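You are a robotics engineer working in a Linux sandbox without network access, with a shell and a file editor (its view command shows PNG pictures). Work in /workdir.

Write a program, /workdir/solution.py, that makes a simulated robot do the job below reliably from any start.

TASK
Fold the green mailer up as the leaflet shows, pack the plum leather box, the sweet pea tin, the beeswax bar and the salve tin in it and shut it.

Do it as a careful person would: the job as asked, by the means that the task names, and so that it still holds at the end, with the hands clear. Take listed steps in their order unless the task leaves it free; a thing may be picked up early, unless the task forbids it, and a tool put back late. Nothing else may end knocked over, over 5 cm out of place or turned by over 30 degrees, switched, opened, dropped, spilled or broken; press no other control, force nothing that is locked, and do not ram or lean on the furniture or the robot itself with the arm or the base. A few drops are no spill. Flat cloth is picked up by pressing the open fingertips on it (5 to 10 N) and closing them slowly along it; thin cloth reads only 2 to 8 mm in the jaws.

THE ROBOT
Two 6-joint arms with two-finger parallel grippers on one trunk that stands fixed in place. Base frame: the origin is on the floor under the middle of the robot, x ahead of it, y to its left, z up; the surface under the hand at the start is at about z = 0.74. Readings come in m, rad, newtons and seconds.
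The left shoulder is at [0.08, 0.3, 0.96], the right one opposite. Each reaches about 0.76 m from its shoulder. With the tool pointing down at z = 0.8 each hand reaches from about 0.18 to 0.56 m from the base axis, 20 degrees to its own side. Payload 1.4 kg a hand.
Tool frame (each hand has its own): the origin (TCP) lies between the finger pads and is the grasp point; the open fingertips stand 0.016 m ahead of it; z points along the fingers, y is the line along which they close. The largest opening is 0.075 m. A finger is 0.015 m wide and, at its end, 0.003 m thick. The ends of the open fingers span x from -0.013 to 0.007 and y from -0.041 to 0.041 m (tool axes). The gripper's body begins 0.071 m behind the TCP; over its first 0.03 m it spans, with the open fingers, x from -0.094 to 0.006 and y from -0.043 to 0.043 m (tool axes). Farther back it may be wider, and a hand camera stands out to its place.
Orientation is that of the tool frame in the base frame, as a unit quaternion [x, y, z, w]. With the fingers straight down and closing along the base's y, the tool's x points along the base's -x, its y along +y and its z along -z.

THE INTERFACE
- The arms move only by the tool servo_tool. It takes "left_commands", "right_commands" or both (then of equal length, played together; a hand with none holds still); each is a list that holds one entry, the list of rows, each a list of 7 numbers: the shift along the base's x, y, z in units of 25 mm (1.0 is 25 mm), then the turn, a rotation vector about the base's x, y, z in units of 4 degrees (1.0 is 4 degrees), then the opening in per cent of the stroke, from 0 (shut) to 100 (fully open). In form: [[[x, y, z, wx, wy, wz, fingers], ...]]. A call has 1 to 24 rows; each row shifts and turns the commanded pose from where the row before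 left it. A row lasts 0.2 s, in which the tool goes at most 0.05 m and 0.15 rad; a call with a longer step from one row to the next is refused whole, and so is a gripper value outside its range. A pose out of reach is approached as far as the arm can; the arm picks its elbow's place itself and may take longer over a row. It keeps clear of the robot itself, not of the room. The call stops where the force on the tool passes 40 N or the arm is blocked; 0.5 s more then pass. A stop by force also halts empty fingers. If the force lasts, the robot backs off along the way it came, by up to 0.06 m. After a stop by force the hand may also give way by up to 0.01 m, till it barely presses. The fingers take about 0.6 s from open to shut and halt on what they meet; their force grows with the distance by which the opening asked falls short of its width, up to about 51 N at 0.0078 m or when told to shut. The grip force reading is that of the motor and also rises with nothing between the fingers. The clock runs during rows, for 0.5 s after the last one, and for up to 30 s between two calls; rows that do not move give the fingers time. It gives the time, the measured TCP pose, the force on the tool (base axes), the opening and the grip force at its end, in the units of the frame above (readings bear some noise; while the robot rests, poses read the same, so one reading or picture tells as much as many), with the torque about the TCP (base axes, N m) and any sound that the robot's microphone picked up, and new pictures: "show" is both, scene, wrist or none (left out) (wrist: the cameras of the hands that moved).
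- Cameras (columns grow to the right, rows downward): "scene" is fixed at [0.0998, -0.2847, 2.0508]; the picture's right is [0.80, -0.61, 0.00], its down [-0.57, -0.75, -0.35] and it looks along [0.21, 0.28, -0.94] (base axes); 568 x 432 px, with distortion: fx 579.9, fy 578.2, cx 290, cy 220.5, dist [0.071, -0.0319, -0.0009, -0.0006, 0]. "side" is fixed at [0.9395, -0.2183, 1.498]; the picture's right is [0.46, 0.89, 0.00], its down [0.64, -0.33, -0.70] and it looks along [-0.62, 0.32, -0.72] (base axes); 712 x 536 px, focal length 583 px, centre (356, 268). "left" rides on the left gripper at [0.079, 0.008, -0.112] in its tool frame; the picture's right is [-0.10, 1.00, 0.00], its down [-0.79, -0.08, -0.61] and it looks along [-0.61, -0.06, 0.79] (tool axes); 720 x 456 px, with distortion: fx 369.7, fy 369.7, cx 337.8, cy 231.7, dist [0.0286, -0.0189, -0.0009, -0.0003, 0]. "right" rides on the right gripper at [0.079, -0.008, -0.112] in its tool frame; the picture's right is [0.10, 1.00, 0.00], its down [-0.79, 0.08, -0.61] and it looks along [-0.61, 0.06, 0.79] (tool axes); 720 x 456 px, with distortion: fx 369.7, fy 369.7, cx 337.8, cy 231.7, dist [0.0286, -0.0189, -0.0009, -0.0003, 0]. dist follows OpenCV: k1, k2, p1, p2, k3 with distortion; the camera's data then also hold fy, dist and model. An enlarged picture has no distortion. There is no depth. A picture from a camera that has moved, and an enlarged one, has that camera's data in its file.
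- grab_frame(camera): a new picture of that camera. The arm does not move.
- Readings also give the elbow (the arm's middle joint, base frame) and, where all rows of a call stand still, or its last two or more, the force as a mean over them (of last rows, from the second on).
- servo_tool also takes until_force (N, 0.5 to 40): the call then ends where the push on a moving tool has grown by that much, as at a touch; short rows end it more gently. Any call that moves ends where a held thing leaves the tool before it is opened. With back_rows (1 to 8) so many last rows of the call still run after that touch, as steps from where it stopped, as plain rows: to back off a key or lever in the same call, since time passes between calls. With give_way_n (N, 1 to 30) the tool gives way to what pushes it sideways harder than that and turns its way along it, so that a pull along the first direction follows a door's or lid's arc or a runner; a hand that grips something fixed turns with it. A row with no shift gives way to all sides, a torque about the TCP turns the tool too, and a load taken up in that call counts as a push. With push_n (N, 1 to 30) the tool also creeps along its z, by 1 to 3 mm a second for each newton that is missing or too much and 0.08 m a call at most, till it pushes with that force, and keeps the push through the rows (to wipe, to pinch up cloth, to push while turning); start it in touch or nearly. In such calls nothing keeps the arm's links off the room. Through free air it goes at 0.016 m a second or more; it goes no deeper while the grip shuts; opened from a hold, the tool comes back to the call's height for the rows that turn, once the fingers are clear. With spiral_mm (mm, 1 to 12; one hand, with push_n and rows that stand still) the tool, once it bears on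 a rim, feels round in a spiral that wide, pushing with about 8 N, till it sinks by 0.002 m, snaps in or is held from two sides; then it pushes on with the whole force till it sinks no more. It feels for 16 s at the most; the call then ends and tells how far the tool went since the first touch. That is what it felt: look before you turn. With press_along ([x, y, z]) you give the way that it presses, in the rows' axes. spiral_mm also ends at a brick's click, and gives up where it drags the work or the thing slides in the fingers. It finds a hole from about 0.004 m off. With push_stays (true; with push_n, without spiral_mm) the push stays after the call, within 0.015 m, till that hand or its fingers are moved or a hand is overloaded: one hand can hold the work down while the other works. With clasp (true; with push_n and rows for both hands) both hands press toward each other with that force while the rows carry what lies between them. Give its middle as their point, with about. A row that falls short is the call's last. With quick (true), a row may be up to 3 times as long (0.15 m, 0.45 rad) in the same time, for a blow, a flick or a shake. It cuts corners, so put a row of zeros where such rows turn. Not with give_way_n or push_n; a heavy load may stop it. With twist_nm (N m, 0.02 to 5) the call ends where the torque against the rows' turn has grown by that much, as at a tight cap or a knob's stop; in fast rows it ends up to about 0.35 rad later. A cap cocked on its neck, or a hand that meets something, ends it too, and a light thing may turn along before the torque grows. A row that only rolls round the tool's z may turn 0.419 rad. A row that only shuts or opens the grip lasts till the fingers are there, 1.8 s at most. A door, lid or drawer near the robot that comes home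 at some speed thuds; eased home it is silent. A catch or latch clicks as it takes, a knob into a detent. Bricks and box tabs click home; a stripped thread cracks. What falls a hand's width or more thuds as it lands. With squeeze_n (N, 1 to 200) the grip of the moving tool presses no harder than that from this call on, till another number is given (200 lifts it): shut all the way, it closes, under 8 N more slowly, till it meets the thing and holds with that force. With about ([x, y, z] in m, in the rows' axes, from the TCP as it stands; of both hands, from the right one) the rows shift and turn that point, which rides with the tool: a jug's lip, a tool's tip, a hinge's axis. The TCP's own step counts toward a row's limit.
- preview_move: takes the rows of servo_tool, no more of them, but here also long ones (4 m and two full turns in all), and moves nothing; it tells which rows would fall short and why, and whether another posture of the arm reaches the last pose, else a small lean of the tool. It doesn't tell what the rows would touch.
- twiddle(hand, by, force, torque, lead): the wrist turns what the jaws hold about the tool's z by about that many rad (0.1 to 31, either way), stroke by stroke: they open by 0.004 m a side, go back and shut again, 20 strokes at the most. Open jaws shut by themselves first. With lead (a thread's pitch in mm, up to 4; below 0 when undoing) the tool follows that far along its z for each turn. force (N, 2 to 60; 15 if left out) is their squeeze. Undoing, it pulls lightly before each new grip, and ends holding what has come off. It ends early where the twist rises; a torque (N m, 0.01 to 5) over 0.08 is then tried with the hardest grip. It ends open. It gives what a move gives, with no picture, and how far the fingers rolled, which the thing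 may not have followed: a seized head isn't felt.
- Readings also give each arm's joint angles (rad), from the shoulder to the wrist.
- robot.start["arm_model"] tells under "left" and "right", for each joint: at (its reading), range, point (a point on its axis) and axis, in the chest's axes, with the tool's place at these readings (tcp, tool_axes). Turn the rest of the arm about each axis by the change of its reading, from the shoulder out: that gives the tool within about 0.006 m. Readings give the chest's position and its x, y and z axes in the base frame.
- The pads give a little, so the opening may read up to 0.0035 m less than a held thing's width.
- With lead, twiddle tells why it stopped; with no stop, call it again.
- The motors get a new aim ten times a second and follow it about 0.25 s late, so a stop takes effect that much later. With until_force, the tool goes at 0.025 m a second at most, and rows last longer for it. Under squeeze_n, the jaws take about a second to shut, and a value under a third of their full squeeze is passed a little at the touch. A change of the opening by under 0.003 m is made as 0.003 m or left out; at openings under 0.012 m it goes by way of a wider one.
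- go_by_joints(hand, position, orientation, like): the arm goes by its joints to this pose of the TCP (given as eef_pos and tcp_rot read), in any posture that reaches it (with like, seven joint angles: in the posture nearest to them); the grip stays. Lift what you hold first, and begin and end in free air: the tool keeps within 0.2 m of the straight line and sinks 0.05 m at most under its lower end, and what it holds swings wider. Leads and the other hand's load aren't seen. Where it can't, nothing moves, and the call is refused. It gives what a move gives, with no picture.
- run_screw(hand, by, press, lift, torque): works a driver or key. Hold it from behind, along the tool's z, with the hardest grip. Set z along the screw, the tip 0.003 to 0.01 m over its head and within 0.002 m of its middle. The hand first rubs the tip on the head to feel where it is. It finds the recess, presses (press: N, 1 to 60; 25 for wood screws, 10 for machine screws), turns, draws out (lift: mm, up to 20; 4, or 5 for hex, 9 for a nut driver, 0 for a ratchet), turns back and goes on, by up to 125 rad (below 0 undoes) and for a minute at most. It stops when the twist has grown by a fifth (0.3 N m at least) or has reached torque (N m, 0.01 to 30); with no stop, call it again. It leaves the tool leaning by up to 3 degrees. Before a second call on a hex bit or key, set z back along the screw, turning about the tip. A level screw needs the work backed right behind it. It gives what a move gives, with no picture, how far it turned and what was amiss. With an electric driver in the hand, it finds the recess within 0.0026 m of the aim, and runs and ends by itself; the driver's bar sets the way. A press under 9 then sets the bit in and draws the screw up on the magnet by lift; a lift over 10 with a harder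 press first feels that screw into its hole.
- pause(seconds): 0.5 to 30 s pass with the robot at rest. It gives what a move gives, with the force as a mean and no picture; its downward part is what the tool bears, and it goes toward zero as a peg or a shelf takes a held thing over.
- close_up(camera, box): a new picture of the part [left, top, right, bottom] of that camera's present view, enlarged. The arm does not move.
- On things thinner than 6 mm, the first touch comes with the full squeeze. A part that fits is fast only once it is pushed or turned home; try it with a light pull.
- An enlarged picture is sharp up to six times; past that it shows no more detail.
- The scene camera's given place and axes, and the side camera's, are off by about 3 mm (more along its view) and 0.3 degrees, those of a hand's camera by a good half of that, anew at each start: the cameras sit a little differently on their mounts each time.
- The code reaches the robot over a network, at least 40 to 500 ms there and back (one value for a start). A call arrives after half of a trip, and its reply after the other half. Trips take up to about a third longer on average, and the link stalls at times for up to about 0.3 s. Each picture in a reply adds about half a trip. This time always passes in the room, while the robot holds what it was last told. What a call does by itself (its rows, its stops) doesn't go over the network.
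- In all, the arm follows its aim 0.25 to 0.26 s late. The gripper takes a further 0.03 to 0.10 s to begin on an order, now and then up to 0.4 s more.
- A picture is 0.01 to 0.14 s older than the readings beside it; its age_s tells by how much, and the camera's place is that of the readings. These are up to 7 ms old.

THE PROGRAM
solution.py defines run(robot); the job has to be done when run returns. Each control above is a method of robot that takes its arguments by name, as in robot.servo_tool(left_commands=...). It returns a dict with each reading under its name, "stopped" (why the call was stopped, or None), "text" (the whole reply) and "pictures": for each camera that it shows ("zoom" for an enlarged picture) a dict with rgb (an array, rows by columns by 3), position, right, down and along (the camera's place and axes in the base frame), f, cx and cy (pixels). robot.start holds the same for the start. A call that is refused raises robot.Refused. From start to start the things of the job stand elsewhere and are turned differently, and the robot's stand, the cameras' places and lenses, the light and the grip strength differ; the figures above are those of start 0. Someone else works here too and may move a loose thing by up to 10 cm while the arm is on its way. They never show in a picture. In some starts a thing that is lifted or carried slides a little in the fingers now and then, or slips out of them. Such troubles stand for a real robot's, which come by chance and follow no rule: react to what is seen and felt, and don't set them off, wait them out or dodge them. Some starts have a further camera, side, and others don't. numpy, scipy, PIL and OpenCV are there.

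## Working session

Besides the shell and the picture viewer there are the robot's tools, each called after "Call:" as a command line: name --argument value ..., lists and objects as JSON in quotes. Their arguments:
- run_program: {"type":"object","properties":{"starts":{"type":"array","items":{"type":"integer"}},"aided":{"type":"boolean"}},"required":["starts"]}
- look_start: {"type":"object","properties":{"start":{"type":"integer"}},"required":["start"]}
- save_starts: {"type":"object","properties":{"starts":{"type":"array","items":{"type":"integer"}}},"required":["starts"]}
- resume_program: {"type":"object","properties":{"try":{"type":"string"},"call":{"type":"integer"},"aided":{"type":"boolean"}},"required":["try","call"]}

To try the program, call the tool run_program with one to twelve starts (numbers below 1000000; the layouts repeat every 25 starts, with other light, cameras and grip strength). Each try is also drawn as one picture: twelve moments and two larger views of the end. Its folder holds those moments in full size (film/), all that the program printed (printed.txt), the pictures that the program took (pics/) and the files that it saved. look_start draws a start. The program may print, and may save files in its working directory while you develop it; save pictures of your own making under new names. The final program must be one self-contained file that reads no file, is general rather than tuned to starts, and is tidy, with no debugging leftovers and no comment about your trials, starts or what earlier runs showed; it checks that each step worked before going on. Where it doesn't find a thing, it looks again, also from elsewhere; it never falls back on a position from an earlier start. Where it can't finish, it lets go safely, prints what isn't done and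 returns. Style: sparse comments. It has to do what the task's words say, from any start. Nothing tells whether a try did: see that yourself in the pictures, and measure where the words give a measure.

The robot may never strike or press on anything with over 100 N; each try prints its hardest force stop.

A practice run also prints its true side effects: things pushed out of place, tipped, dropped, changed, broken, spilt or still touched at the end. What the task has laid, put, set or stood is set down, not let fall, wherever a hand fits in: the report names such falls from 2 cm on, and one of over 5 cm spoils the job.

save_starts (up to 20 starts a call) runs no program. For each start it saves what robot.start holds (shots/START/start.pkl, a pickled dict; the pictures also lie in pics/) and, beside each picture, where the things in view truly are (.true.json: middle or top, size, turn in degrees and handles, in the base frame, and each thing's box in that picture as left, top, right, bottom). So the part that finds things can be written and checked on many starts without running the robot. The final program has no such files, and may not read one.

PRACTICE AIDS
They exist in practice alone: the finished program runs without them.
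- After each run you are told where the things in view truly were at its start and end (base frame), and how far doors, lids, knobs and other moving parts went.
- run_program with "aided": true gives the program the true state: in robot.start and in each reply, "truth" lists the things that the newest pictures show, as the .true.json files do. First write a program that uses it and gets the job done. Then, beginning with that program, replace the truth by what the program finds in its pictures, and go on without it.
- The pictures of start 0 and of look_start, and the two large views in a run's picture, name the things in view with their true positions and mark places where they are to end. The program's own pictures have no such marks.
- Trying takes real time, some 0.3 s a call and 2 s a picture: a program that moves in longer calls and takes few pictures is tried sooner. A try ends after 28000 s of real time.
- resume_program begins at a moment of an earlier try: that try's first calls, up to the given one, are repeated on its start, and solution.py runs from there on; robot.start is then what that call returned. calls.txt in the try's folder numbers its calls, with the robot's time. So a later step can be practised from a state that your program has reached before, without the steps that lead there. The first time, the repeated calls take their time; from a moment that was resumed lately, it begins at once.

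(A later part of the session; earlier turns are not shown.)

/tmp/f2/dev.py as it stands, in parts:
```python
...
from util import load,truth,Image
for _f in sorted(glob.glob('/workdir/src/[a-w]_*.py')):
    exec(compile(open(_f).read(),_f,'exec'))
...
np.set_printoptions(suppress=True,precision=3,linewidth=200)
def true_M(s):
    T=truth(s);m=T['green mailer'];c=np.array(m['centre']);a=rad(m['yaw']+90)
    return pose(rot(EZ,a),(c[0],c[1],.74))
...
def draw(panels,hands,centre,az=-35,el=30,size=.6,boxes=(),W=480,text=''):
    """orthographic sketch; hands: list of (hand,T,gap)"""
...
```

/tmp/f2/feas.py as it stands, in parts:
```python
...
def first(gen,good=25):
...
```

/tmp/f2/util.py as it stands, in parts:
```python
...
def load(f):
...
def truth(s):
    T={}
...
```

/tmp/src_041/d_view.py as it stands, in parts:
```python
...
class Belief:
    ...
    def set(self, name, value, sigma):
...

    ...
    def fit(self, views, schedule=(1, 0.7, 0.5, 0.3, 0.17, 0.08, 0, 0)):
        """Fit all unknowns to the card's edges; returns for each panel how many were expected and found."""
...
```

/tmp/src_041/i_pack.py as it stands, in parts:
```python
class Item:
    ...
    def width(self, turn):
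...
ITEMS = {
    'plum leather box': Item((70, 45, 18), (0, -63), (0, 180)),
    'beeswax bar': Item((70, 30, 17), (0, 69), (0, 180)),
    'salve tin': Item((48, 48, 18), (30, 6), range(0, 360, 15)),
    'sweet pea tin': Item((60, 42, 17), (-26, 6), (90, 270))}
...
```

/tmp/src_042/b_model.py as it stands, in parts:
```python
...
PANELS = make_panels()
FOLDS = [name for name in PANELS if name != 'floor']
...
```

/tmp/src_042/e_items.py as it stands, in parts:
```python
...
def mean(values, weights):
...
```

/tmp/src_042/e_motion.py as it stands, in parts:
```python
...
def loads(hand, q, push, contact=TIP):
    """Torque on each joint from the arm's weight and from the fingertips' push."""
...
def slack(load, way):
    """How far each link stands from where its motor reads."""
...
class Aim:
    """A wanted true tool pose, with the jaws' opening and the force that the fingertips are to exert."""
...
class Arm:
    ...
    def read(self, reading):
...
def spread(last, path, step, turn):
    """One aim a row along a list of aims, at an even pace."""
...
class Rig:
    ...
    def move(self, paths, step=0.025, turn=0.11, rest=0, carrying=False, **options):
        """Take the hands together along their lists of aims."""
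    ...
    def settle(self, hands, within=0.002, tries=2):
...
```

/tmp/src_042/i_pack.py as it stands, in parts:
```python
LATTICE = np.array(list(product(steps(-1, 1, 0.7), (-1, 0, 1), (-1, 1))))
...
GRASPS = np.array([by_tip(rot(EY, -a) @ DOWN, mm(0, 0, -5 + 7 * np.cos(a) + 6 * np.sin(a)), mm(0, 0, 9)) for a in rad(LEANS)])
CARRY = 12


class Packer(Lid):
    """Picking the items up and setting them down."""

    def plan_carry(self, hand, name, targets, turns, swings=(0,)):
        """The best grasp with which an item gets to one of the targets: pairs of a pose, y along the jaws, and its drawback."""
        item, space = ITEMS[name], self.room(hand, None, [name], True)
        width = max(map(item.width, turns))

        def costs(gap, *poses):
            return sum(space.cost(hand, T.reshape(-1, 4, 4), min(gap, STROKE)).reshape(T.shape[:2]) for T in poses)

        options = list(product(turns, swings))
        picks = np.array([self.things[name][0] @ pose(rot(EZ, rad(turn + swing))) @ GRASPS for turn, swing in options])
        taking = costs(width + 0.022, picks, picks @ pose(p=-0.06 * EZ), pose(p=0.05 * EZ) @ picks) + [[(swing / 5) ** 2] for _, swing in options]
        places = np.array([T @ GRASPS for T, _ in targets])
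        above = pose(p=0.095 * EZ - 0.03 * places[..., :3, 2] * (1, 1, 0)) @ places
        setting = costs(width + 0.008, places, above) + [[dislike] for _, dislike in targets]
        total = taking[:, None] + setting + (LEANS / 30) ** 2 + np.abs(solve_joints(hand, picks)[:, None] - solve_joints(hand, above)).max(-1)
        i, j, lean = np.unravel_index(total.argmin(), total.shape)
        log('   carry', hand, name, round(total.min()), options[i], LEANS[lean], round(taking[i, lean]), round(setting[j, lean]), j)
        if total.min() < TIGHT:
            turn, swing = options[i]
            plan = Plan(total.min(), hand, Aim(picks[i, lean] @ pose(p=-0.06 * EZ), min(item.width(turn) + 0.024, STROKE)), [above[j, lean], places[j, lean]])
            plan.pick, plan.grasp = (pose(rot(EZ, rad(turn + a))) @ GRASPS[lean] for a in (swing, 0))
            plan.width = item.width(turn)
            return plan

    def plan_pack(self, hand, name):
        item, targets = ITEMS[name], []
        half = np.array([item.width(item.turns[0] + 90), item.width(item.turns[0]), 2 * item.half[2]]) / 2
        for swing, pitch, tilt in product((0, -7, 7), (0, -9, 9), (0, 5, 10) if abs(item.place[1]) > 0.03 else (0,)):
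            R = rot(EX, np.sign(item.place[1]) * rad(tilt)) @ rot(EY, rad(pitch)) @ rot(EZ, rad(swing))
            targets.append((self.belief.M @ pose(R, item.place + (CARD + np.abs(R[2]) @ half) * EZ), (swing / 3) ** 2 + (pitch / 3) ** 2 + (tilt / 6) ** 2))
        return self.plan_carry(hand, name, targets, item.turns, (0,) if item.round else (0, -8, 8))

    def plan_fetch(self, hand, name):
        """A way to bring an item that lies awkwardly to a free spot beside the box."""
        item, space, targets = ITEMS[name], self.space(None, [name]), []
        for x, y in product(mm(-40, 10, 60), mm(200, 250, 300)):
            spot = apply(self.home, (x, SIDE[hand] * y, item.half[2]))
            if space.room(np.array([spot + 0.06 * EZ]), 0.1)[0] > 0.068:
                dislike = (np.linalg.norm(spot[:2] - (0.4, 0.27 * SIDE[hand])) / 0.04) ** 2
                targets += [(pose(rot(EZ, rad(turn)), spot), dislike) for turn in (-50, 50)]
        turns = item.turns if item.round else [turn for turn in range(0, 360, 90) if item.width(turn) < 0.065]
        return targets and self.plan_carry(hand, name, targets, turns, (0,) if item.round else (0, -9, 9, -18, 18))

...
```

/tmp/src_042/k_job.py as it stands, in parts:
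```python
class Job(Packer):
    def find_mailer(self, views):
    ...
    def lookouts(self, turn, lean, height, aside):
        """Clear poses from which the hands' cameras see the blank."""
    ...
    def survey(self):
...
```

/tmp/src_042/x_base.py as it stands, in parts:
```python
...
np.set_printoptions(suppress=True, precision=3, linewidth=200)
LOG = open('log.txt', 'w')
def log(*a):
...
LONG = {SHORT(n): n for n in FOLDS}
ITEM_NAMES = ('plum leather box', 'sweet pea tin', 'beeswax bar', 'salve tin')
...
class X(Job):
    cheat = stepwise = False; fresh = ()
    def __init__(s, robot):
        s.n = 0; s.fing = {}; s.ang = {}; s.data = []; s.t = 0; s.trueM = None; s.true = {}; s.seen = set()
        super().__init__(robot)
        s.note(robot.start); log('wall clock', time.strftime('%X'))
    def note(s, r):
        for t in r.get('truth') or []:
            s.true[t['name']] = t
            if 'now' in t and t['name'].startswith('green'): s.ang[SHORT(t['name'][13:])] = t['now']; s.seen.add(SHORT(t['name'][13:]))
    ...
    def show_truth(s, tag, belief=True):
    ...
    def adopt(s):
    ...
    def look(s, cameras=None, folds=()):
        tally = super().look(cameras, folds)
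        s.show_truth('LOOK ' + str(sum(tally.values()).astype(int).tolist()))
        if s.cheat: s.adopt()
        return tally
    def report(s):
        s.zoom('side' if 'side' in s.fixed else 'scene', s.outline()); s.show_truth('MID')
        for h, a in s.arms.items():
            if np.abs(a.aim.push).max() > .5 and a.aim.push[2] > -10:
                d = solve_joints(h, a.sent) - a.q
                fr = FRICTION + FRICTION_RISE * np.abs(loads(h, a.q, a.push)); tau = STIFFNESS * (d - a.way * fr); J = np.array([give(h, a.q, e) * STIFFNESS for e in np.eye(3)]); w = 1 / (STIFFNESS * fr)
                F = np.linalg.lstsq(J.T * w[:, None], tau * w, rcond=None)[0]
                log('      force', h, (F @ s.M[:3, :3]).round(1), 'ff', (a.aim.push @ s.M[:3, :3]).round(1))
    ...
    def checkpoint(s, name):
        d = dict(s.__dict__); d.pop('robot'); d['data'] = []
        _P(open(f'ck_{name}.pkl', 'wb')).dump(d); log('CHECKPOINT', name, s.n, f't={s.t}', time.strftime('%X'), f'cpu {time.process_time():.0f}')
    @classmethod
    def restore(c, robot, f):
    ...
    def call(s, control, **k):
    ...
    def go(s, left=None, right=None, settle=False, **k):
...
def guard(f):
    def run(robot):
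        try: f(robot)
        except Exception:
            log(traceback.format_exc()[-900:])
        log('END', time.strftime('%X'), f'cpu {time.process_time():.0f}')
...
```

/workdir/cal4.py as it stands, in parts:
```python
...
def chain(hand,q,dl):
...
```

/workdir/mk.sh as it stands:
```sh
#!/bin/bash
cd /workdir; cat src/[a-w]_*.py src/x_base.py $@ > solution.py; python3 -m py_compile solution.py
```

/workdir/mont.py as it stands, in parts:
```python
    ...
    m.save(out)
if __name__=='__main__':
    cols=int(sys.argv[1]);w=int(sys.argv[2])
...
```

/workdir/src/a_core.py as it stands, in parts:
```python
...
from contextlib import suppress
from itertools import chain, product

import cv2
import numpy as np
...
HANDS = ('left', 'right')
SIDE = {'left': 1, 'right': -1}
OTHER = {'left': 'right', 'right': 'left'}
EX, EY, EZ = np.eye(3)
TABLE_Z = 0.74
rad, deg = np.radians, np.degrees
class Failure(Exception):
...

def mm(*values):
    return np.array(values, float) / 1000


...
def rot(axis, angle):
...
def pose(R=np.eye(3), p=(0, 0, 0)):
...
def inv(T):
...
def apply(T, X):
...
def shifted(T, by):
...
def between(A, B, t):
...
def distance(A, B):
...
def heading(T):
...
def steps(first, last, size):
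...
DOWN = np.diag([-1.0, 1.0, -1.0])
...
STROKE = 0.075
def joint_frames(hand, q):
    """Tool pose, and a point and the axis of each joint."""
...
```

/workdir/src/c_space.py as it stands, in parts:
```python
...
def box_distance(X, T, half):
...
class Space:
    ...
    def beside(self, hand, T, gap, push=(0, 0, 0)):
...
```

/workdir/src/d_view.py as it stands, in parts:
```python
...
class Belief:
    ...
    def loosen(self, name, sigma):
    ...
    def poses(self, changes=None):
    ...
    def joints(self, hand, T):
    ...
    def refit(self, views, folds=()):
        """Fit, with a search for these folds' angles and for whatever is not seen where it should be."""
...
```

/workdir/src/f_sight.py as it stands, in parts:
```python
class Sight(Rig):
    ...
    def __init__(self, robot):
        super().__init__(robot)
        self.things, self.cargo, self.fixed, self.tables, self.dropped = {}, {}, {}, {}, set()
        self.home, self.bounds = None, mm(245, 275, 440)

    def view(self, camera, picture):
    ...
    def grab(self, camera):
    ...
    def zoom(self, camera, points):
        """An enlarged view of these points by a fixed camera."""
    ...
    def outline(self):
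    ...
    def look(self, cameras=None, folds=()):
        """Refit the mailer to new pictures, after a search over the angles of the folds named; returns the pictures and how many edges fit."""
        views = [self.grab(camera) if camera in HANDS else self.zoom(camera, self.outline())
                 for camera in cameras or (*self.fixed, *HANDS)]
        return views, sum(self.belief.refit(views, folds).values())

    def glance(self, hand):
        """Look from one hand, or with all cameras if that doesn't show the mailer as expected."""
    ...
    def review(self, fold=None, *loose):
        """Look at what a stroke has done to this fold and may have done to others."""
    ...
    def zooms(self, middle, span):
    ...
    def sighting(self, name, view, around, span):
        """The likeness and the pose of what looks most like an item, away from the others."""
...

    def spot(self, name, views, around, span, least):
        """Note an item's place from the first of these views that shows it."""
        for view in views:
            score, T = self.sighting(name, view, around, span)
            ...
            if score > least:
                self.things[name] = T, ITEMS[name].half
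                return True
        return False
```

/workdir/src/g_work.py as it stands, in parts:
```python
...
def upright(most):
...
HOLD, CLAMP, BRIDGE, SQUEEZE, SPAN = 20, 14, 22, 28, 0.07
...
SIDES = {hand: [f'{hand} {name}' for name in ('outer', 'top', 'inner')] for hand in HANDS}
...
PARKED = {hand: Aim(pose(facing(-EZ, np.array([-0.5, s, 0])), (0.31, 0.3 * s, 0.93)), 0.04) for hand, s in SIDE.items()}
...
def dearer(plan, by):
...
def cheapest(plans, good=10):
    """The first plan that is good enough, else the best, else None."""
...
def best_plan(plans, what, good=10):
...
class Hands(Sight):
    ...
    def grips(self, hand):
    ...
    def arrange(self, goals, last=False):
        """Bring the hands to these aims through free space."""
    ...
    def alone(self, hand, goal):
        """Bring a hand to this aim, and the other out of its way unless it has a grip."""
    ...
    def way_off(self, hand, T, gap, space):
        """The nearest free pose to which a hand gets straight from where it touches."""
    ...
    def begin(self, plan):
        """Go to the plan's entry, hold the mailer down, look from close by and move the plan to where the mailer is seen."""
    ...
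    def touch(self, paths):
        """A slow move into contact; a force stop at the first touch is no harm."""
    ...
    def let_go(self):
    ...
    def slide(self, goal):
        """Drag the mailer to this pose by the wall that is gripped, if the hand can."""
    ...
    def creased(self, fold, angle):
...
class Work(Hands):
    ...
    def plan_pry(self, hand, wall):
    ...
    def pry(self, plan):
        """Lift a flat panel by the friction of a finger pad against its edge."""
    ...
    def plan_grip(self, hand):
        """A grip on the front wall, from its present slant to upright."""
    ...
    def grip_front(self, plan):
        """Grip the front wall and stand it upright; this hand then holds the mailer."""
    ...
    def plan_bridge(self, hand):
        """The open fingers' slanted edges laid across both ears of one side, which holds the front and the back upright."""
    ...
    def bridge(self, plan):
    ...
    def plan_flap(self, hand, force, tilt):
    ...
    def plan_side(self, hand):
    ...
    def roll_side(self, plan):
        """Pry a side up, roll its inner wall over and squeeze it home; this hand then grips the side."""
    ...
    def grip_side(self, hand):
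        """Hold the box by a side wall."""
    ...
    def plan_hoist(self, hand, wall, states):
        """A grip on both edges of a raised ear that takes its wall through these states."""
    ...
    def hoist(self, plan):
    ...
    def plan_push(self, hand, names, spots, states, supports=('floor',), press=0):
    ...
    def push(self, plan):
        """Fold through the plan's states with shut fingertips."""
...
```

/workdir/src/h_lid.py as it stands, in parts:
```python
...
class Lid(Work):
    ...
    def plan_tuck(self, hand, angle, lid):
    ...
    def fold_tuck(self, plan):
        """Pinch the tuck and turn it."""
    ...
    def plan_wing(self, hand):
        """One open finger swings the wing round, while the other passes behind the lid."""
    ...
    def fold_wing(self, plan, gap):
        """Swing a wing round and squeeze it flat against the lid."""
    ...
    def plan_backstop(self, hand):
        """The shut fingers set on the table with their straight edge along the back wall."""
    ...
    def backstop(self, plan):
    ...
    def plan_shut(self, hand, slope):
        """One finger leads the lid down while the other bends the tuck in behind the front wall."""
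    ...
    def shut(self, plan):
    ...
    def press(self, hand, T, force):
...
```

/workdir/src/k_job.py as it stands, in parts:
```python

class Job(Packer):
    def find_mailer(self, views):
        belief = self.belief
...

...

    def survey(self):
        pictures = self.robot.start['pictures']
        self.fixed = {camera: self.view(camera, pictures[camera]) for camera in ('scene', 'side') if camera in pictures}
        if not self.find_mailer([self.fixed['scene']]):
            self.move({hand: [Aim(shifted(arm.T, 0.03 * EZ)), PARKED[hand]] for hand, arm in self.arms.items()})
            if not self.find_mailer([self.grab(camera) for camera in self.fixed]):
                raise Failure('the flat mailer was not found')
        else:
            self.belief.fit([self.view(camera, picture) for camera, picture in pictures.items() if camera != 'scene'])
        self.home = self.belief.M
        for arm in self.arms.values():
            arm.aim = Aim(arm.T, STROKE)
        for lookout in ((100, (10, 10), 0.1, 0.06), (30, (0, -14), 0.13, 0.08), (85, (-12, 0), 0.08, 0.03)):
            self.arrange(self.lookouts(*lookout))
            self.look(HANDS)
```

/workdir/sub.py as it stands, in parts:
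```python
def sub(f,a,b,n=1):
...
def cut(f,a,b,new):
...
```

```bash
cd /workdir; grep -c "class NoPlan" src/a_core.py; cat > /tmp/ed2.py <<'EOF'
from sub import *
f='src/f_sight.py'
sub(f,"self.things, self.cargo, self.fixed, self.tables, self.dropped = {}, {}, {}, {}, set()","self.things, self.packed, self.cargo, self.fixed, self.tables, self.dropped = {}, {}, {}, {}, {}, set()")
sub(f,"        return views, sum(self.belief.refit(views, folds).values())\n","""        tally = self.belief.refit(views, folds)
        for name, T in self.packed.items():
            self.things[name] = self.belief.M @ T, ITEMS[name].half
        return views, sum(tally.values())
""")
sub(f,'''    def spot(self''','''    def record(self, name, T):
        """Note where an item is; it counts as packed if it lies in the box and leaves room for the wings and the tuck."""
        self.things[name] = T, ITEMS[name].half
        self.packed.pop(name, None)
        x, y, _ = apply(inv(self.belief.M) @ T, ITEMS[name].rim).T
        if self.belief.locked and x.min() > -0.062 and x.max() < 0.07 and np.abs(y).max() < 0.097:
            self.packed[name] = inv(self.belief.M) @ T

    def spot(self''')
sub(f,'''                self.things[name] = T, ITEMS[name].half
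                return True''','''                self.record(name, T)
                return True''')
p='src/i_pack.py'
sub(p,'CARRY = 12\n','''CARRY = 14
SURE, LIKELY = 0.57, 0.47
# What the blank sweeps when it is dragged, and where the fingers pry at it: middle x, half length, half width.
SWEPT, PRYING = ((0, 68, 250), (-100, 34, 167), (85, 18, 167)), ((0, 40, 270), (-96, 22, 195))
''')
sub(p,'''    """Picking the items up and setting them down."""
''','''    """Finding the items, picking them up and setting them down."""

    def tiles(self):
        parts = [((x, y, TABLE_Z), (0.15, 0.2)) for x, y in product((0.32, 0.58), (0.32, -0.32))] + [((0.43, 0, TABLE_Z), (0.24, 0.13))]
        return [view for part in parts for view in self.zooms(*part)]

    def vantages(self):
        """Sets of views of the table, with the free hands in one place after another."""
        yield self.tiles()
        for x, y, turn in ((0.31, 0.3, 63), (0.42, 0.2, 0), (0.3, 0.42, 20), (0.4, 0.16, 100)):
            with suppress(Failure):
                self.arrange({hand: Aim(pose(rot(EZ, -s * rad(turn)) @ DOWN, (x, s * y, 0.96)), SPAN) for hand, s in SIDE.items() if not self.grips(hand)})
            yield [self.grab(hand) for hand in HANDS] + self.tiles()

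    def seek(self, views=()):
        """Search the table for the items whose places are not known."""
        best = {name: [(0, None)] for name in ITEMS if name not in self.things}
        for views in chain([views], self.vantages()):
            for name in [name for name in best if name not in self.things and views]:
                around = pose(p=(0.45, 0, TABLE_Z + ITEMS[name].half[2]))
                score, T = max((self.sighting(name, view, around, (0.3, 0.53)) for view in views), key=itemgetter(0))
                found = [(score, T)]
                if 0.3 < score < SURE + 0.05:
                    found += [self.sighting(name, view, T, 0.02) for view in self.zooms(T[:3, 3], 0.06)]
                log('   seek', name, [(round(float(score), 2), self.item_error(name, T)) for score, T in found])
                best[name] = [max(best[name] + found, key=itemgetter(0))]
                if best[name][0][0] > SURE:
                    self.record(name, best[name][0][1])
            if len(self.things) == len(ITEMS):
                return
        for name, ((score, T),) in best.items():
            if score > LIKELY:
                self.record(name, T)

    def crowding(self, points, goal):
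        """How far these points lie from the blank's way to the goal, and from where the fingers will pry at it."""
        places = [(between(self.belief.M, goal, share), SWEPT) for share in steps(0, 1, 0.25)] + [(goal, PRYING)]
        return np.min([box_distance(points, M @ pose(p=mm(x, 0, 0)), mm(*half, 200)) for M, zones in places for x, *half in zones], 0)
''')
sub('src/a_core.py','from itertools import chain, product\n','from itertools import chain, product\nfrom operator import itemgetter\n')
sub(p,"            plan.width = item.width(turn)\n","            plan.width, plan.boxed = item.width(turn), False\n")
sub(p,"        return self.plan_carry(hand, name, targets, item.turns, (0,) if item.round else (0, -8, 8))\n","""        plan = self.plan_carry(hand, name, targets, item.turns, (0,) if item.round else (0, -8, 8))
        if plan:
            plan.boxed = True
        return plan
""")
cut(p,'    def plan_fetch',None,'''    def plan_fetch(self, hand, name, goal=None):
        """A way to bring an item to a free spot beside the box, or clear of the blank's way to a goal."""
        item, s = ITEMS[name], SIDE[hand]
        spots = np.array([(x, self.home[1] + s * y, TABLE_Z + item.half[2])
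                          for x in steps(self.edge + 0.05, 0.6, 0.02) for y in steps(0.08, 0.33 - 0.02 * s, 0.02)])
        room = np.min([box_distance(spots, *box) for box in self.space(None, [name]).boxes], 0)
        clear = box_distance(spots, self.belief.M, mm(100, 190, 200)) > 0 if goal is None else self.crowding(spots, goal) > 0.048
        spots = spots[clear & (room > 0.058)]
        dislikes = (np.linalg.norm(spots[:, :2] - (0.4, 0.27 * s), axis=1) / 0.05) ** 2
        targets = [(pose(rot(EZ, rad(turn)), spots[k]), dislikes[k]) for k in np.argsort(dislikes)[:14:2] for turn in (-50, 50)]
        turns = item.turns if item.round else [turn for turn in range(0, 360, 90) if item.width(turn) < 0.065]
        if targets:
            return self.plan_carry(hand, name, targets, turns, (0,) if item.round else (0, -9, 9, -18, 18))

    def refind(self, name, hand):
        """Look for an item round its last place, from the hand that hovers there."""
        T, view = self.things[name][0], self.grab(hand)
        self.tries['see the ' + name] += 1
        if not (self.spot(name, chain([view], self.zooms(T[:3, 3], 0.15)), T, 0.13, LIKELY)
                or self.spot(name, [view], T, 0.008, 0.52 - 0.12 * self.tries['see the ' + name])):
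            del self.things[name]
            raise Failure(f'the {name} is not where it was')
        shift, turn = distance(T, self.things[name][0])
        if shift > 0.014 or turn > rad(12):
            raise Failure(f'the {name} has moved')

    def carry(self, plan, name):
        hand, arm, item = plan.hand, self.arms[plan.hand], ITEMS[name]
        self.alone(hand, plan.entry)
        self.refind(name, hand)
        T = self.things[name][0] @ plan.pick
        self.move({hand: [Aim(T @ pose(p=-0.028 * EZ))]}, 0.012)
        self.settle([hand], 0.003)
        self.move({hand: [Aim(T)]}, 0.008)
        self.move({hand: [Aim(T, 0)]}, rest=1, squeeze_n=CARRY)
        if abs(arm.gap + 0.001 - plan.width) > 0.005:
            self.move({hand: [Aim(T, plan.entry.gap, rows=3), Aim(T @ pose(p=-0.06 * EZ))]}, 0.015, squeeze_n=200)
            raise Failure(f'the grip missed the {name}')
        del self.things[name]
        self.dropped.add(name)
        before, (above, place) = self.belief.M, plan.path
        self.move({hand: [Aim(shifted(T, 0.01 * EZ), rows=2), Aim(shifted(T, 0.05 * EZ))]}, 0.015, carrying=True)
        self.cargo[hand] = apply(inv(plan.grasp), LATTICE * item.half)
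        try:
            self.arrange({hand: Aim(above, 0)})
            if plan.boxed:
                self.glance(hand)
                above, place = (self.belief.M @ inv(before) @ T for T in plan.path)
                if distance(above, plan.path[0])[0] > 0.012:
                    self.arrange({hand: Aim(above, 0)})
        except Failure:
            if arm.gap > plan.width - 0.008:
                self.arrange({hand: Aim(shifted(T, 0.05 * EZ), 0)})
                self.set_down(plan, name, shifted(T, 0.05 * EZ), T)
            raise
        self.set_down(plan, name, above, place)

    def set_down(self, plan, name, above, place):
        hand = plan.hand
        self.cargo.clear()
        self.move({hand: [Aim(between(above, place, 0.1), rows=2), Aim(between(above, place, 0.72))]}, 0.012, carrying=True)
        self.settle([hand], 0.0025)
        if self.arms[hand].gap < plan.width - 0.008:
            raise Failure(f'the {name} has slipped out')
        self.move({hand: [Aim(shifted(place, 0.004 * EZ)), Aim(place, push=-1.5 * EZ, rows=2)]}, 0.006)
        self.move({hand: [Aim(place, plan.width + 0.008, rows=3), Aim(place, rows=1), Aim(between(above, place, 0.7), rows=3), Aim(above)]}, 0.018, squeeze_n=200)
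        T = place @ inv(plan.grasp)
        self.record(name, pose(rot(EZ, heading(T)), T[:3, 3]))
        self.dropped.discard(name)
''')
sub(f,"        self.home, self.bounds = None, mm(245, 275, 440)\n","        self.home, self.edge, self.bounds, self.tries = None, None, mm(245, 275, 440), Counter()\n")
k='src/k_job.py'
sub(k,'class Job(Packer):\n','''TRIES, SETBACKS = 5, 12
BOX_PLACE = pose(p=(0.41, 0, TABLE_Z))
NUDGES = mm((0, 0, 0), (14, 0, 0), (-12, 0, 0), (0, 25, 0), (0, -25, 0))


class Job(Packer):
    """Chooses each step from what is seen of the mailer and the items, so that one that failed is taken again."""

    def __init__(self, robot):
        super().__init__(robot)
        self.goal, self.astray, self.checked, self.stuck = None, False, False, set()

''')
cut(k,'    def survey(self)',None,'''    def survey(self):
        """Find the blank and the items, and learn the arms' offsets by looking at the blank from several sides."""
        pictures = {camera: self.call('grab_frame', camera=camera)['pictures'][camera] if self.fixed else picture
                    for camera, picture in self.robot.start['pictures'].items()}
        self.fixed = {camera: self.view(camera, picture) for camera, picture in pictures.items() if camera not in HANDS}
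        views = list(self.fixed.values())
        if not self.find_mailer(views if self.tries['find the mailer'] > 1 else [self.fixed['scene']]):
            aside = self.tries['find the mailer'] % 2 * 0.1 * EY
            self.move({hand: [Aim(shifted(arm.T, 0.03 * EZ)), Aim(shifted(PARKED[hand].T, SIDE[hand] * aside))] for hand, arm in self.arms.items()})
            return
        self.belief.fit([self.view(camera, picture) for camera, picture in pictures.items() if camera != 'scene'])
        self.home, self.edge = self.belief.M[:3, 3], self.outline()[:, 0].min() - 0.015
        for arm in self.arms.values():
            arm.aim = Aim(arm.T, STROKE)
        for lookout in ((100, (10, 10), 0.1, 0.06), (30, (0, -14), 0.13, 0.08), (85, (-12, 0), 0.08, 0.03)):
            self.arrange(self.lookouts(*lookout))
            views += self.look(HANDS)[0]
        for view in views:
            self.belief.aim(view)
        self.seek(views)

    def in_the_way(self, goal):
        room = self.crowding(np.concatenate([apply(T, ITEMS[name].rim) for name, (T, _) in self.things.items()]), goal)
        return [name for name, part in zip(self.things, np.split(room, len(self.things))) if part.min() < 0.008]

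    def choose_place(self):
        """Where to fold: within easy reach, on the table, short of the leaflet and with few items in the way."""
        places = []
        for x, y, turn in product(steps(0.37, 0.42, 0.01), steps(-0.11, 0.11, 0.02), (0, -4, 4)):
            beyond = max(self.edge + 0.119 - x, x - self.home[0] - 0.088, abs(y - self.home[1]) - 0.1, 0)
            cost = ((x - 0.39) / 0.015) ** 2 + (y / 0.06) ** 2 + (turn / 3) ** 2 + (beyond / 0.002) ** 2
            places.append((cost, pose(rot(EZ, rad(55 * y - 3 * np.sign(y) + turn)), (x, y, TABLE_Z))))
        return min((M for cost, M in places if cost < min(places, key=itemgetter(0))[0] + 12), key=lambda M: next(
            cost for cost, other in places if other is M) + sum(30 if name in self.stuck else 6 for name in self.in_the_way(M)))

    def clearing(self, goal):
        for name in self.in_the_way(goal):
            if name not in self.stuck:
                return f'move the {name} aside', lambda: self.clear(name, goal)

    def nearer(self, name):
        """The free hands, the one nearer to this item first."""
        return sorted((hand for hand in HANDS if not self.grips(hand)), key=lambda hand: -SIDE[hand] * self.things[name][0][1, 3])

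    def clear(self, name, goal):
        plan = cheapest((self.plan_fetch(hand, name, goal) for hand in self.nearer(name)), 40)
        if plan:
            self.carry(plan, name)
        else:
            self.stuck.add(name)
            self.goal = self.choose_place()

    def plan_wall(self, hand, wall, angles, goal=None):
        """A hoist of a wall by this hand's ear to one of these angles; on the way, the mailer is dragged to the goal."""
        M, now, plans = self.belief.M, self.belief.angles[wall], []
        for angle in angles:
            states = [{wall: a} for a in steps(now, angle if goal is None else 35, 12)]
            if goal is not None:
                states += [{wall: 35, 'floor': between(M, goal, share)} for share in (0.25, 0.5, 0.75)]
                states += [{wall: a, 'floor': goal} for a in (*steps(35, angle, 12), angle - 15, 32)]
            plans.append(dearer(self.plan_hoist(hand, wall, states), 2 * (angles[0] - angle)))
            if plans[-1] and plans[-1].cost < 25:
                break
        return cheapest(plans)

    def turn_wall(self, wall, angles, goal=None):
        """Pry one of a wall's ears up, take it by both edges and turn the wall by it."""
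        def plans():
            for hand in sorted(HANDS, key=lambda hand: -SIDE[hand] * self.belief.M[1, 3]):
                plan, ear = self.plan_wall(hand, wall, angles, goal), f'{hand} {wall} ear'
                if plan and self.belief.angles[ear] < 9:
                    plan = dearer(self.plan_pry(hand, wall), plan.cost + 15)
                yield dearer(plan, 20 * self.tries[ear] + 25 * (goal is None and SIDE[hand] * self.belief.M[1, 3] < 0))

        plan = best_plan(plans(), f'{wall} wall', 30)
        hand, ear = plan.hand, f'{plan.hand} {wall} ear'
        self.tries[ear] += 1
        if self.belief.angles[ear] < 9:
            self.pry(plan)
            self.creased(ear, 40)
            self.review(ear)
            if self.belief.angles[ear] < 9:
                self.watch_for_items(apply(self.belief.poses()[ear], PANELS[ear].spots.mean(0)))
                raise Failure('the ear did not rise')
            plan = best_plan([self.plan_wall(hand, wall, angles, goal)], 'ear')
        self.hoist(plan)
        return ear, max(state[wall] for state in plan.states)

    def watch_for_items(self, point):
        """See whether an item has been put where a finger was to go."""
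        views = [*map(self.grab, HANDS), *self.zooms(point, 0.14)]
        for name, (T, _) in list(self.things.items()):
            if np.linalg.norm(T[:3, 3] - point) < 0.2:
                self.spot(name, views, pose(p=(*point[:2], T[2, 3])), 0.1, SURE)

    def start_back(self):
        ear, angle = self.turn_wall('back', (65, 55, 45), self.goal)
        self.let_go()
        self.belief.put(self.goal, 0.006)
        self.creased('back', angle - 10)
        self.review('back', ear)

    def plan_back(self, hand, reach):
        angles = [*steps(min(self.belief.angles['back'], 100) - 1, 118, 12), 124, 128, 131, 140, 150]
        spots = [mm(np.interp(a, (50, 85, 118, 124, 131), (reach, 200, 180, 160, 121)), SIDE[hand] * np.interp(a, (50, 90, 131), (112, 102, 70)), 0)
                 for a in angles]
        return self.plan_push(hand, ('back', f'{hand} wing', 'lid', 'tuck'), spots, [{'back': a} for a in angles], SIDES[OTHER[hand]][::2], 16)

    def fold_back(self):
        """Fold the back wall far over, so that it springs back to upright."""
        self.push(best_plan((self.plan_back(hand, reach) for reach in (200, 230) for hand in HANDS), 'lid', 65))
        self.review('back', 'lid', 'left back ear', 'right back ear')

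    def start_front(self):
        ear, angle = self.turn_wall('front', (55, 48, 41))
        self.belief.set('front', rad(angle - 4), rad(6))
        self.review('front', ear)

    def stand_front(self):
        hands = [hand for hand in HANDS if not self.grips(hand)]
        self.grip_front(best_plan((dearer(self.plan_grip(hand), self.belief.angles[f'{hand} front ear']) for hand in hands), 'front wall'))
        self.belief.loosen('place', (0.006, 0.006, 0.03))
        self.review(None, 'left front ear', 'right front ear')

    def fold_ear(self, hand, wall):
        ear = f'{hand} {wall} ear'
        states = [{ear: a} for a in steps(self.belief.angles[ear] - 1, 158, 15)]
        spots = [mm(x, SIDE[hand] * y, 0) for x, y in {'front': ((-104, 150), (-112, 155), (-95, 145)), 'back': ((93, 150), (104, 155), (88, 142))}[wall]]
        self.push(best_plan((self.plan_push(hand, (ear,), spot, states) for spot in spots), ear, 50))
        self.review(ear, wall)

    def raise_back(self, hand):
        states = [{'back': a} for a in steps(self.belief.angles['back'] - 3, 95, 8)]
        spots = [mm(x, SIDE[hand] * y, 0) for x, y in ((200, 104), (230, 104), (175, 104), (250, 85))]
        self.push(best_plan((self.plan_push(hand, (f'{hand} wing', 'lid'), spot, states) for spot in spots), 'lid', 25))
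        self.review('back', 'lid')

    def brace(self, hand):
        self.bridge(best_plan([self.plan_bridge(hand)], 'ears'))
        self.review()

    def lift_side(self, hand):
        (outer, *others), tries = SIDES[hand], self.tries[f'lift the {hand} side']
        self.pry(best_plan([self.plan_flap(hand, *((6, 3), (4.5, 5), (6, 8))[tries % 3])], 'side'))
        self.creased(outer, 56)
        self.review(outer, *others)
        if self.belief.angles[outer] < 12:
            self.watch_for_items(apply(self.belief.M, (0, 0.27 * SIDE[hand], 0)))

    def fold_side(self, hand):
        self.roll_side(best_plan([self.plan_side(hand)], 'side'))
        if self.holding == hand:
            self.review(None, 'front', 'back')
        else:
            self.belief.loosen('place', (0.004, 0.004, 0.02))
            self.look(folds=SIDES[hand])
        if len(self.belief.locked) == 6:
            self.goal, self.astray = BOX_PLACE, True

    def shift_box(self):
        self.astray = False
        if self.grip not in ('front', 'side'):
            self.grip_side(next(hand for hand in HANDS if SIDES[hand][0] in self.belief.locked))
        goal = shifted(self.goal, NUDGES[(self.tries['shift the mailer'] - 1) % len(NUDGES)])
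        shift, turn = distance(self.belief.M, goal)
        if shift > 0.008 or turn > rad(3):
            self.slide(goal)

    def pack(self, name):
        self.let_go()
        hands = self.nearer(name)
        plans = chain((self.plan_pack(hand, name) for hand in hands[:1]), (dearer(self.plan_fetch(hand, name), 30) for hand in hands),
                      (self.plan_pack(hand, name) for hand in hands[1:]))
        plan, T = cheapest(plans, 45), inv(self.belief.M) @ self.things[name][0]
        if not (plan and plan.boxed) and np.all(np.abs(T[:2, 3]) < (0.06, 0.1)):
            self.packed[name] = T
        else:
            self.checked = False
            self.carry(best_plan([plan], name), name)

    def check_contents(self):
        self.arrange(PARKED)
        views, _ = self.look()
        unseen = [name for name in ITEMS if not self.spot(name, views, self.things[name][0], 0.03, LIKELY)]
        views = self.tiles() if unseen else ()
        for name in unseen:
            self.spot(name, views, pose(p=(0.45, 0, TABLE_Z + ITEMS[name].half[2])), (0.3, 0.53), SURE + 0.03)
        self.checked = True

    def crease_tuck(self):
        hand = HANDS[1 - self.tries['fold the tuck'] % 2]
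        self.grip_side(OTHER[hand])
        self.fold_tuck(best_plan((self.plan_tuck(hand, *angles) for angles in ((110, -13), (102, -15), (96, -20))), 'tuck', 15))
        self.review('tuck', 'lid')

    def crease_wing(self, hand):
        self.grip_side(OTHER[hand])
        self.fold_wing(best_plan([self.plan_wing(hand)], 'wing'), 0.019 - 0.003 * self.tries[f'fold the {hand} wing'])
        self.review(f'{hand} wing', 'lid')

    def shut_lid(self):
        self.let_go()
        self.backstop(best_plan((dearer(self.plan_backstop(hand), 10 * self.tries[hand + ' backstop']) for hand in HANDS), 'back wall', 0))
        self.tries[self.holding + ' backstop'] += 1
        self.shut(best_plan((self.plan_shut(OTHER[self.holding], slope) for slope in (15, 25, 35)), 'lid', 0))
        self.belief.set('lid', rad(88), rad(20))
        self.belief.set('tuck', rad(90), rad(5))
        self.review('lid')
        self.arrange(PARKED)
        self.review('lid', 'tuck')

    def press_lid(self):
        plan = best_plan(map(self.plan_press, HANDS), 'lid')
        self.press(plan.hand, self.begin(plan)[0].T, HOLD)
        self.arrange(PARKED)
        self.belief.loosen('lid', rad(5))
        self.review('lid')

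    def folding(self):
        angles, locked = self.belief.angles, len(self.belief.locked)
        if self.grip == 'front' and angles['front'] < 75 or self.grip == 'ears' and min(angles['front'], angles['back']) < 84:
            return 'take a new hold', lambda: (self.let_go(), self.review('front', 'back'))
        if not locked and self.grip not in ('front', 'ears'):
            if angles['front'] > 30:
                return 'stand the front wall up', self.stand_front
            self.goal = self.choose_place() if self.goal is None else self.goal
            shift, turn = distance(self.belief.M, self.goal)
            if angles['back'] < 10 or angles['back'] < 40 and (shift > 0.016 or turn > rad(7)) and self.tries['start the back wall'] < 3:
                return self.clearing(self.goal) or ('start the back wall', self.start_back)
            if angles['back'] < 80 - 8 * self.tries['fold the back wall']:
                return 'fold the back wall', self.fold_back
            return self.clearing(self.belief.M) or ('start the front wall', self.start_front)
        if self.astray and self.grip != 'ears':
            return 'shift the mailer', self.shift_box
        if locked == 6:
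            return None
        if not self.grip:
            return 'hold the box', lambda: self.grip_side(next(hand for hand in HANDS if SIDES[hand][0] in self.belief.locked))
        hand = OTHER[self.holding]
        for wall in ('front', 'back'):
            if angles[f'{hand} {wall} ear'] < 76 - 6 * self.tries[f'fold the {hand} {wall} ear']:
                return f'fold the {hand} {wall} ear', lambda: self.fold_ear(hand, wall)
        if self.grip == 'front':
            if angles['back'] < 68:
                return 'raise the back wall', lambda: self.raise_back(hand)
            return 'brace the walls', lambda: self.brace(hand)
        if angles[f'{hand} outer'] < 12:
            return self.clearing(self.belief.M) or (f'lift the {hand} side', lambda: self.lift_side(hand))
        return f'fold the {hand} side', lambda: self.fold_side(hand)

    def packing(self):
        for name in ITEMS:
            if name not in self.packed:
                return f'pack the {name}', lambda: self.pack(name)
        if not self.checked:
            return 'check the contents', self.check_contents

    def closing(self):
        angles = self.belief.angles
        lid = angles['lid'] + angles['back'] - 90
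        if lid < 68:
            if angles['tuck'] < 40:
                return 'fold the tuck', self.crease_tuck
            for hand in sorted(HANDS, key=self.grips):
                if angles[f'{hand} wing'] < 77:
                    return f'fold the {hand} wing', lambda: self.crease_wing(hand)
            return 'shut the lid', self.shut_lid
        if lid < 88 - self.tries['press the lid home']:
            return 'press the lid home', self.press_lid

    def next_step(self):
        if self.home is None:
            return 'find the mailer', self.survey
        for name in ITEMS:
            if name not in self.things:
                return f'find the {name}', self.seek
        return self.folding() or self.packing() or self.closing()

    def withdraw(self, hand):
        """Take a hand off whatever it may touch."""
        aim, other = self.arms[hand].aim, self.arms[OTHER[hand]].aim
        if aim.gap < 0.005 < self.arms[hand].gap + 0.003 and self.arms[hand].gap > 0.001:
            self.move({hand: [Aim(aim.T, min(self.arms[hand].gap + 0.02, STROKE), rows=3)]}, squeeze_n=200)
        gap, space = self.arms[hand].aim.gap, self.space().beside(OTHER[hand], other.T, other.gap, other.push)
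        if aim.push.any() or space.cost(hand, aim.T[None], gap, 0.006)[0] > 30:
            self.move({hand: [Aim(aim.T), Aim(self.way_off(hand, aim.T, gap, space))]}, 0.012)

    def recover(self, failure):
        self.cargo.clear()
        stalled = isinstance(failure, NoPlan)
        if self.holding and (self.grip not in ('front', 'ears', 'side') or stalled and self.grip == 'ears' or not self.arms[self.holding].aim.push.any()):
            self.let_go()
        for hand in HANDS:
            if hand != self.holding:
                self.withdraw(hand)
        self.astray |= stalled
        self.belief.loosen('place', (0.004, 0.004, 0.02))
        self.review(None, *set(FOLDS) - self.belief.locked)

    def work(self):
        """Returns what could not be done, or None."""
        troubles, setbacks = (Failure, ValueError, self.robot.Refused), 0
        for what, step in iter(self.next_step, None):
            setbacks += self.tries[what] > 0
            self.tries[what] += 1
            if self.tries[what] > TRIES or setbacks > SETBACKS:
                with suppress(*troubles):
                    self.let_go()
                    self.arrange(PARKED)
                return what
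            self.announce(what)
            try:
                step()
            except troubles as failure:
                print(f'Could not {what} at this try: {failure}')
                self.trouble(failure)
                with suppress(*troubles):
                    self.recover(failure)
''')
x='src/x_base.py'
sub(x,'''        tally = super().look(cameras, folds)
        s.show_truth('LOOK ' + str(sum(tally.values()).astype(int).tolist()))
        if s.cheat: s.adopt()
        return tally''','''        views, count = super().look(cameras, folds)
        s.show_truth('LOOK ' + str(count.astype(int).tolist()))
        return views, count
    def item_error(s, name, T):
        t = s.true.get(name)
        if not t: return (T[:2, 3] * 1000).round().tolist()
        return ((T[:3, 3] - t['centre']) * 1000).round().astype(int).tolist() + [round((deg(heading(T)) - t['yaw'] + 90) % 180 - 90)]
    def announce(s, what):
        s.k = getattr(s, 'k', 0) + 1
        log('STEP', s.k, what, s.tries[what], 'place', s.belief['place'] * (1, 1, 57.3), s.holding, s.grip)
        s.tries[what] -= 1; s.checkpoint(f'{s.k:02d}'); s.tries[what] += 1
        if s.t > s.limit: raise SystemExit
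    def trouble(s, failure):
        log('TROUBLE', repr(failure), traceback.format_exc()[-500:] if not isinstance(failure, Failure) else '')
    def recover(s, failure):
        try: super().recover(failure)
        except Exception as e: log('TROUBLE in recover', traceback.format_exc()[-500:]); raise''')
sub(x,"cheat = stepwise = False; fresh = ()","cheat = False; fresh = (); limit = 1100")
sub(x,"        except Exception:\n            log(traceback","        except (Exception, SystemExit):\n            log(traceback")
sub(x,"        s.zoom('side' if","        if s.trueM is None: return\n        s.zoom('side' if")
EOF
PYTHONPATH=/workdir python3 /tmp/ed2.py; sed -i 's/^def mm(\*values):/def mm(*values):/' src/a_core.py; cat > exp.py <<'EOF'
@guard
def run(robot):
    x=X(robot); log('RESULT', x.work()); x.checkpoint('end'); x.report()
EOF
./mk.sh exp.py
```

```text
1
```

```bash
cd /workdir; cp dry.py old/dry_old.py; cp flow.py old/flow_old.py; cat > dry.py <<'EOF'
"""kinematic dry run of the job"""
import sys,glob,pickle,json,time,io,os
os.environ['OMP_NUM_THREADS']=os.environ['OPENBLAS_NUM_THREADS']='1'
from util import load,truth,Image
for _f in sorted(glob.glob('/workdir/src/[a-w]_*.py')): exec(compile(open(_f).read(),_f,'exec'))
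exec(compile(open('/workdir/src/x_base.py').read().replace("open('log.txt', 'w')","sys.stdout"),'x_base','exec'))
_d=open('/workdir/dev.py').read(); exec(_d[_d.index('def true_M'):])
VERB=[0]
def log(*a):
    if VERB[0]: print(*a)
class Fake:
    class Refused(Exception): pass
    def __init__(s,st): s.start=pickle.load(open(f'/workdir/shots/{st}/start.pkl','rb'))
class Dry(X):
    noise=0; width=.04; hist=()
    def move(s,paths,step=.025,turn=.11,rest=0,**k):
        P={h:spread(s.arms[h].aim,p,step,turn) for h,p in paths.items()}
        s.t+=.2*(np.ceil(max(l for l,_ in P.values()))+rest+1)+.8
        for h,(l,at) in P.items():
            a=s.arms[h]; was=a.aim.gap; a.aim=at(1); a.path=s.belief.joints(h,a.aim.T); a.push=a.aim.push; a.q=a.wanted=a.path-slack(loads(h,a.path,a.push),a.way); a.sent=joint_frames(h,a.q)[0]
            a.gap=a.aim.gap or (a.gap if was==0 else {SQUEEZE:.06,CARRY:s.width,35:.009,40:.002}.get(k.get('squeeze_n'),0))
            if k.get('squeeze_n')==6: s.clicks+=2; a.gap=.009
    def look(s,cameras=None,folds=()):
        s.t+=.4
        if s.noise and cameras is None: s.belief.x[s.belief.at['place']]+=s.rng.normal(0,s.noise,3)*(1,1,6)
        for name, T in s.packed.items(): s.things[name] = s.belief.M @ T, ITEMS[name].half
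        return [],np.array([50.,50.])
    def carry(s,plan,name): s.width=plan.width; super().carry(plan,name)
    def report(s): pass
    def refind(s,*a): pass
    def watch_for_items(s,*a): pass
    def check_contents(s): s.arrange(PARKED); s.checked=True
    def settle(s,*a,**k): pass
    def checkpoint(s,n): pass
    def let_go(s):
        if s.grip in('front','ears') and not s.belief.locked and not s.handing: put(s,front=43)
        super().let_go()
    handing=False
    def hold(s,*a):
        s.handing=True; super().hold(*a); s.handing=False
    def announce(s,what):
        log('STEP',what,round(s.t),s.belief['place']*(1,1,57.3),f'cpu {time.process_time():.0f}')
        s.hist+=(what,)
        if what==s.until: raise SystemExit
    until=None
    def trouble(s,f):
        s.hist+=('!! '+repr(f),); log(traceback.format_exc()[-600:] if not isinstance(f,Failure) else repr(f))
def mk(st=None,P=None,seed=0,**ang):
    w=Dry(Fake(16 if st is None else st)); M=true_M(st) if P is None else pose(rot(EZ,rad(P[2])),(P[0],P[1],.74))
    w.belief.set('place',(*M[:2,3],heading(M)),.001); w.rng=np.random.default_rng(seed)
    w.home=M[:3,3]; w.edge=w.outline()[:,0].min()-.015
    if st is not None:
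        for n,t in truth(st).items():
            if n in ITEM_NAMES: w.things[n]=pose(rot(EZ,rad(t['yaw'])),t['centre']),np.array(t['size'])/2
    w.move({h:[PARKED[h]] for h in HANDS}); put(w,**ang); return w
def put(w,**ang):
    for k,v in ang.items(): w.belief.set(LONG.get(k,k),rad(v),.01)
def ck(f):
    return Dry.restore(None,f)
def pic(w,views=((180,50),(-90,25),(-35,30)),hands=None,state=None,size=.7,text=''):
    H=hands or [(h,a.aim.T,a.aim.gap) for h,a in w.arms.items()]
    return [draw(w.belief.poses(state),H,w.M[:3,3]+.08*EZ,az=az+deg(heading(w.M)),el=el,size=size,boxes=list(w.things.values()),text=text) for az,el in views]
if __name__=='__main__':
    VERB[0]=int(sys.argv[2]) if len(sys.argv)>2 else 0
    for st in eval(sys.argv[1]):
        w=mk(st); w.noise=float(sys.argv[3]) if len(sys.argv)>3 else 0; c=time.process_time()
        if len(w.things)<4: print(st,'missing',set(ITEMS)-set(w.things)); w.packed={n:pose(p=ITEMS[n].place+.011*EZ) for n in ITEMS if n not in w.things}; w.things.update({n:(pose(p=(2,0,0)),ITEMS[n].half) for n in w.packed})
        so=sys.stdout
        r=w.work()
        print(st,r,f't={w.t:.0f} cpu={time.process_time()-c:.0f}',[h for k,h in enumerate(w.hist) if h.startswith(('!!','move')) or h in w.hist[:k]],flush=True)
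EOF
python3 dry.py "[22]" 1 2>&1 | cut -c1-200
```

```text
wall clock 06:49:07
STEP start the back wall 3 [ 0.38  -0.007  1.   ] cpu 1
   hoist right back 65 0 (-1, 0)
   across right 0 0.0 (((0.088), 0), -1, (0, 0, 0.0))
   plan right 0 0 4.3 [100.  64.  19.]
   miss [-0.1 -0.1 -0. ]
   hoist right back 65 0 (-1, 0)
STEP fold the back wall 43 [ 0.39 -0.01  2.45] cpu 2
   plan left 70 0 53.6 [ -22. -194.   18.]
   plan right 39 0 53.6 [-22. 194.  18.]
   plan left 36 0 53.6 [ -22. -194.   18.]
   plan right 49 0 53.6 [-22. 194.  18.]
STEP start the front wall 65 [ 0.39 -0.01  2.45] cpu 13
   hoist right front 55 72 (-1, 48)
   hoist right front 48 0 (1, 24)
   across right 0 0.0 (((-0.088), 0), -1, (0, 0, 0.0))
   plan right 0 0 6.5 [-50.  64.  19.]
   hoist left front 55 19 (-1, 24)
   across left 0 0.0 (((0.088), 0), 1, (0, 0, 0.0))
   plan left 0 0 6.5 [-50. -64.  19.]
   miss [-0.1 -0.1 -0. ]
   hoist right front 55 72 (-1, 48)
   hoist right front 48 0 (1, 24)
STEP stand the front wall up 104 [ 0.39 -0.01  2.45] cpu 16
   grip left 0 4
STEP fold the right front ear 120 [ 0.39 -0.01  2.45] cpu 16
STEP fold the right back ear 131 [ 0.39 -0.01  2.45] cpu 19
STEP brace the walls 141 [ 0.39 -0.01  2.45] cpu 21
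   bridge right 16 (45, 0, 0)
STEP fold the left front ear 153 [ 0.39 -0.01  2.45] cpu 21
STEP fold the left back ear 168 [ 0.39 -0.01  2.45] cpu 24
STEP lift the left side 179 [ 0.39 -0.01  2.45] cpu 27
   across left 1 17.0 (((0.016), 0), 1, (-12, -24, 17.0))
   miss [-0.1  0.  -0. ]
STEP fold the left side 196 [ 0.39 -0.01  2.45] cpu 28
   across left 0 0.7 (((-0.012), (0.0)), 1, (-32, -42, 0.6944444444444445))
STEP lift the right side 218 [ 0.39 -0.01  2.45] cpu 30
   across right 1 17.0 (((-0.016), 0), -1, (12, 24, 17.0))
   miss [-0.1 -0.  -0. ]
STEP fold the right side 236 [ 0.39 -0.01  2.45] cpu 31
   across right 0 0.7 (((0.012), (0.0)), -1, (32, 42, 0.6944444444444445))
STEP shift the mailer 262 [ 0.39 -0.01  2.45] cpu 32
   slide right [0. 0. 0. 0. 0.]
STEP pack the plum leather box 269 [0.41 0.   0.  ] cpu 32
   carry right plum leather box 6 (0, 0) 30 0 4 2
STEP pack the beeswax bar 297 [0.41 0.   0.  ] cpu 33
   carry left beeswax bar 7 (0, 0) 30 0 5 2
STEP pack the salve tin 319 [0.41 0.   0.  ] cpu 35
   carry right salve tin 3 (90, 0) 45 0 0 0
STEP pack the sweet pea tin 345 [0.41 0.   0.  ] cpu 36
   carry left sweet pea tin 5 (90, 8) 25 3 1 0
STEP check the contents 373 [0.41 0.   0.  ] cpu 40
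STEP fold the tuck 376 [0.41 0.   0.  ] cpu 40
   astride right 1 (34, -12)
   tuck left 71 (70, 1, 34, 66)
   tuck left 0 (55, 1, 24, 66)
STEP fold the left wing 403 [0.41 0.   0.  ] cpu 40
   wing left 0 (36, 0)
STEP fold the right wing 419 [0.41 0.   0.  ] cpu 41
   astride left 5 (58, 0)
   wing right 0 (36, 0)
STEP shut the lid 452 [0.41 0.   0.  ] cpu 44
   backstop left 0 (60, 50, 1)
   backstop right 0 (60, 50, 1)
   shut right 15 9 (-20, 30, 10, -1) [69, 69, 64, 55, 54, 56, 49, 44, 41, 46, 70, 70, 70]
   shut right 25 0 (-50, 30, 10, -1) [69, 69, 64, 54, 53, 56, 49, 44, 41, 46, 70, 70, 70]
   shut right 35 0 (-50, 30, 10, -1) [71, 71, 65, 53, 53, 56, 49, 44, 41, 46, 70, 70, 70]
      lead [ 0.   0.1 -0. ]
      lead [ 0.   0.1 -0. ]
      lead [ 0.   0.1 -0. ]
      lead [0.  0.1 0. ]
22 None t=503 cpu=47 []
```

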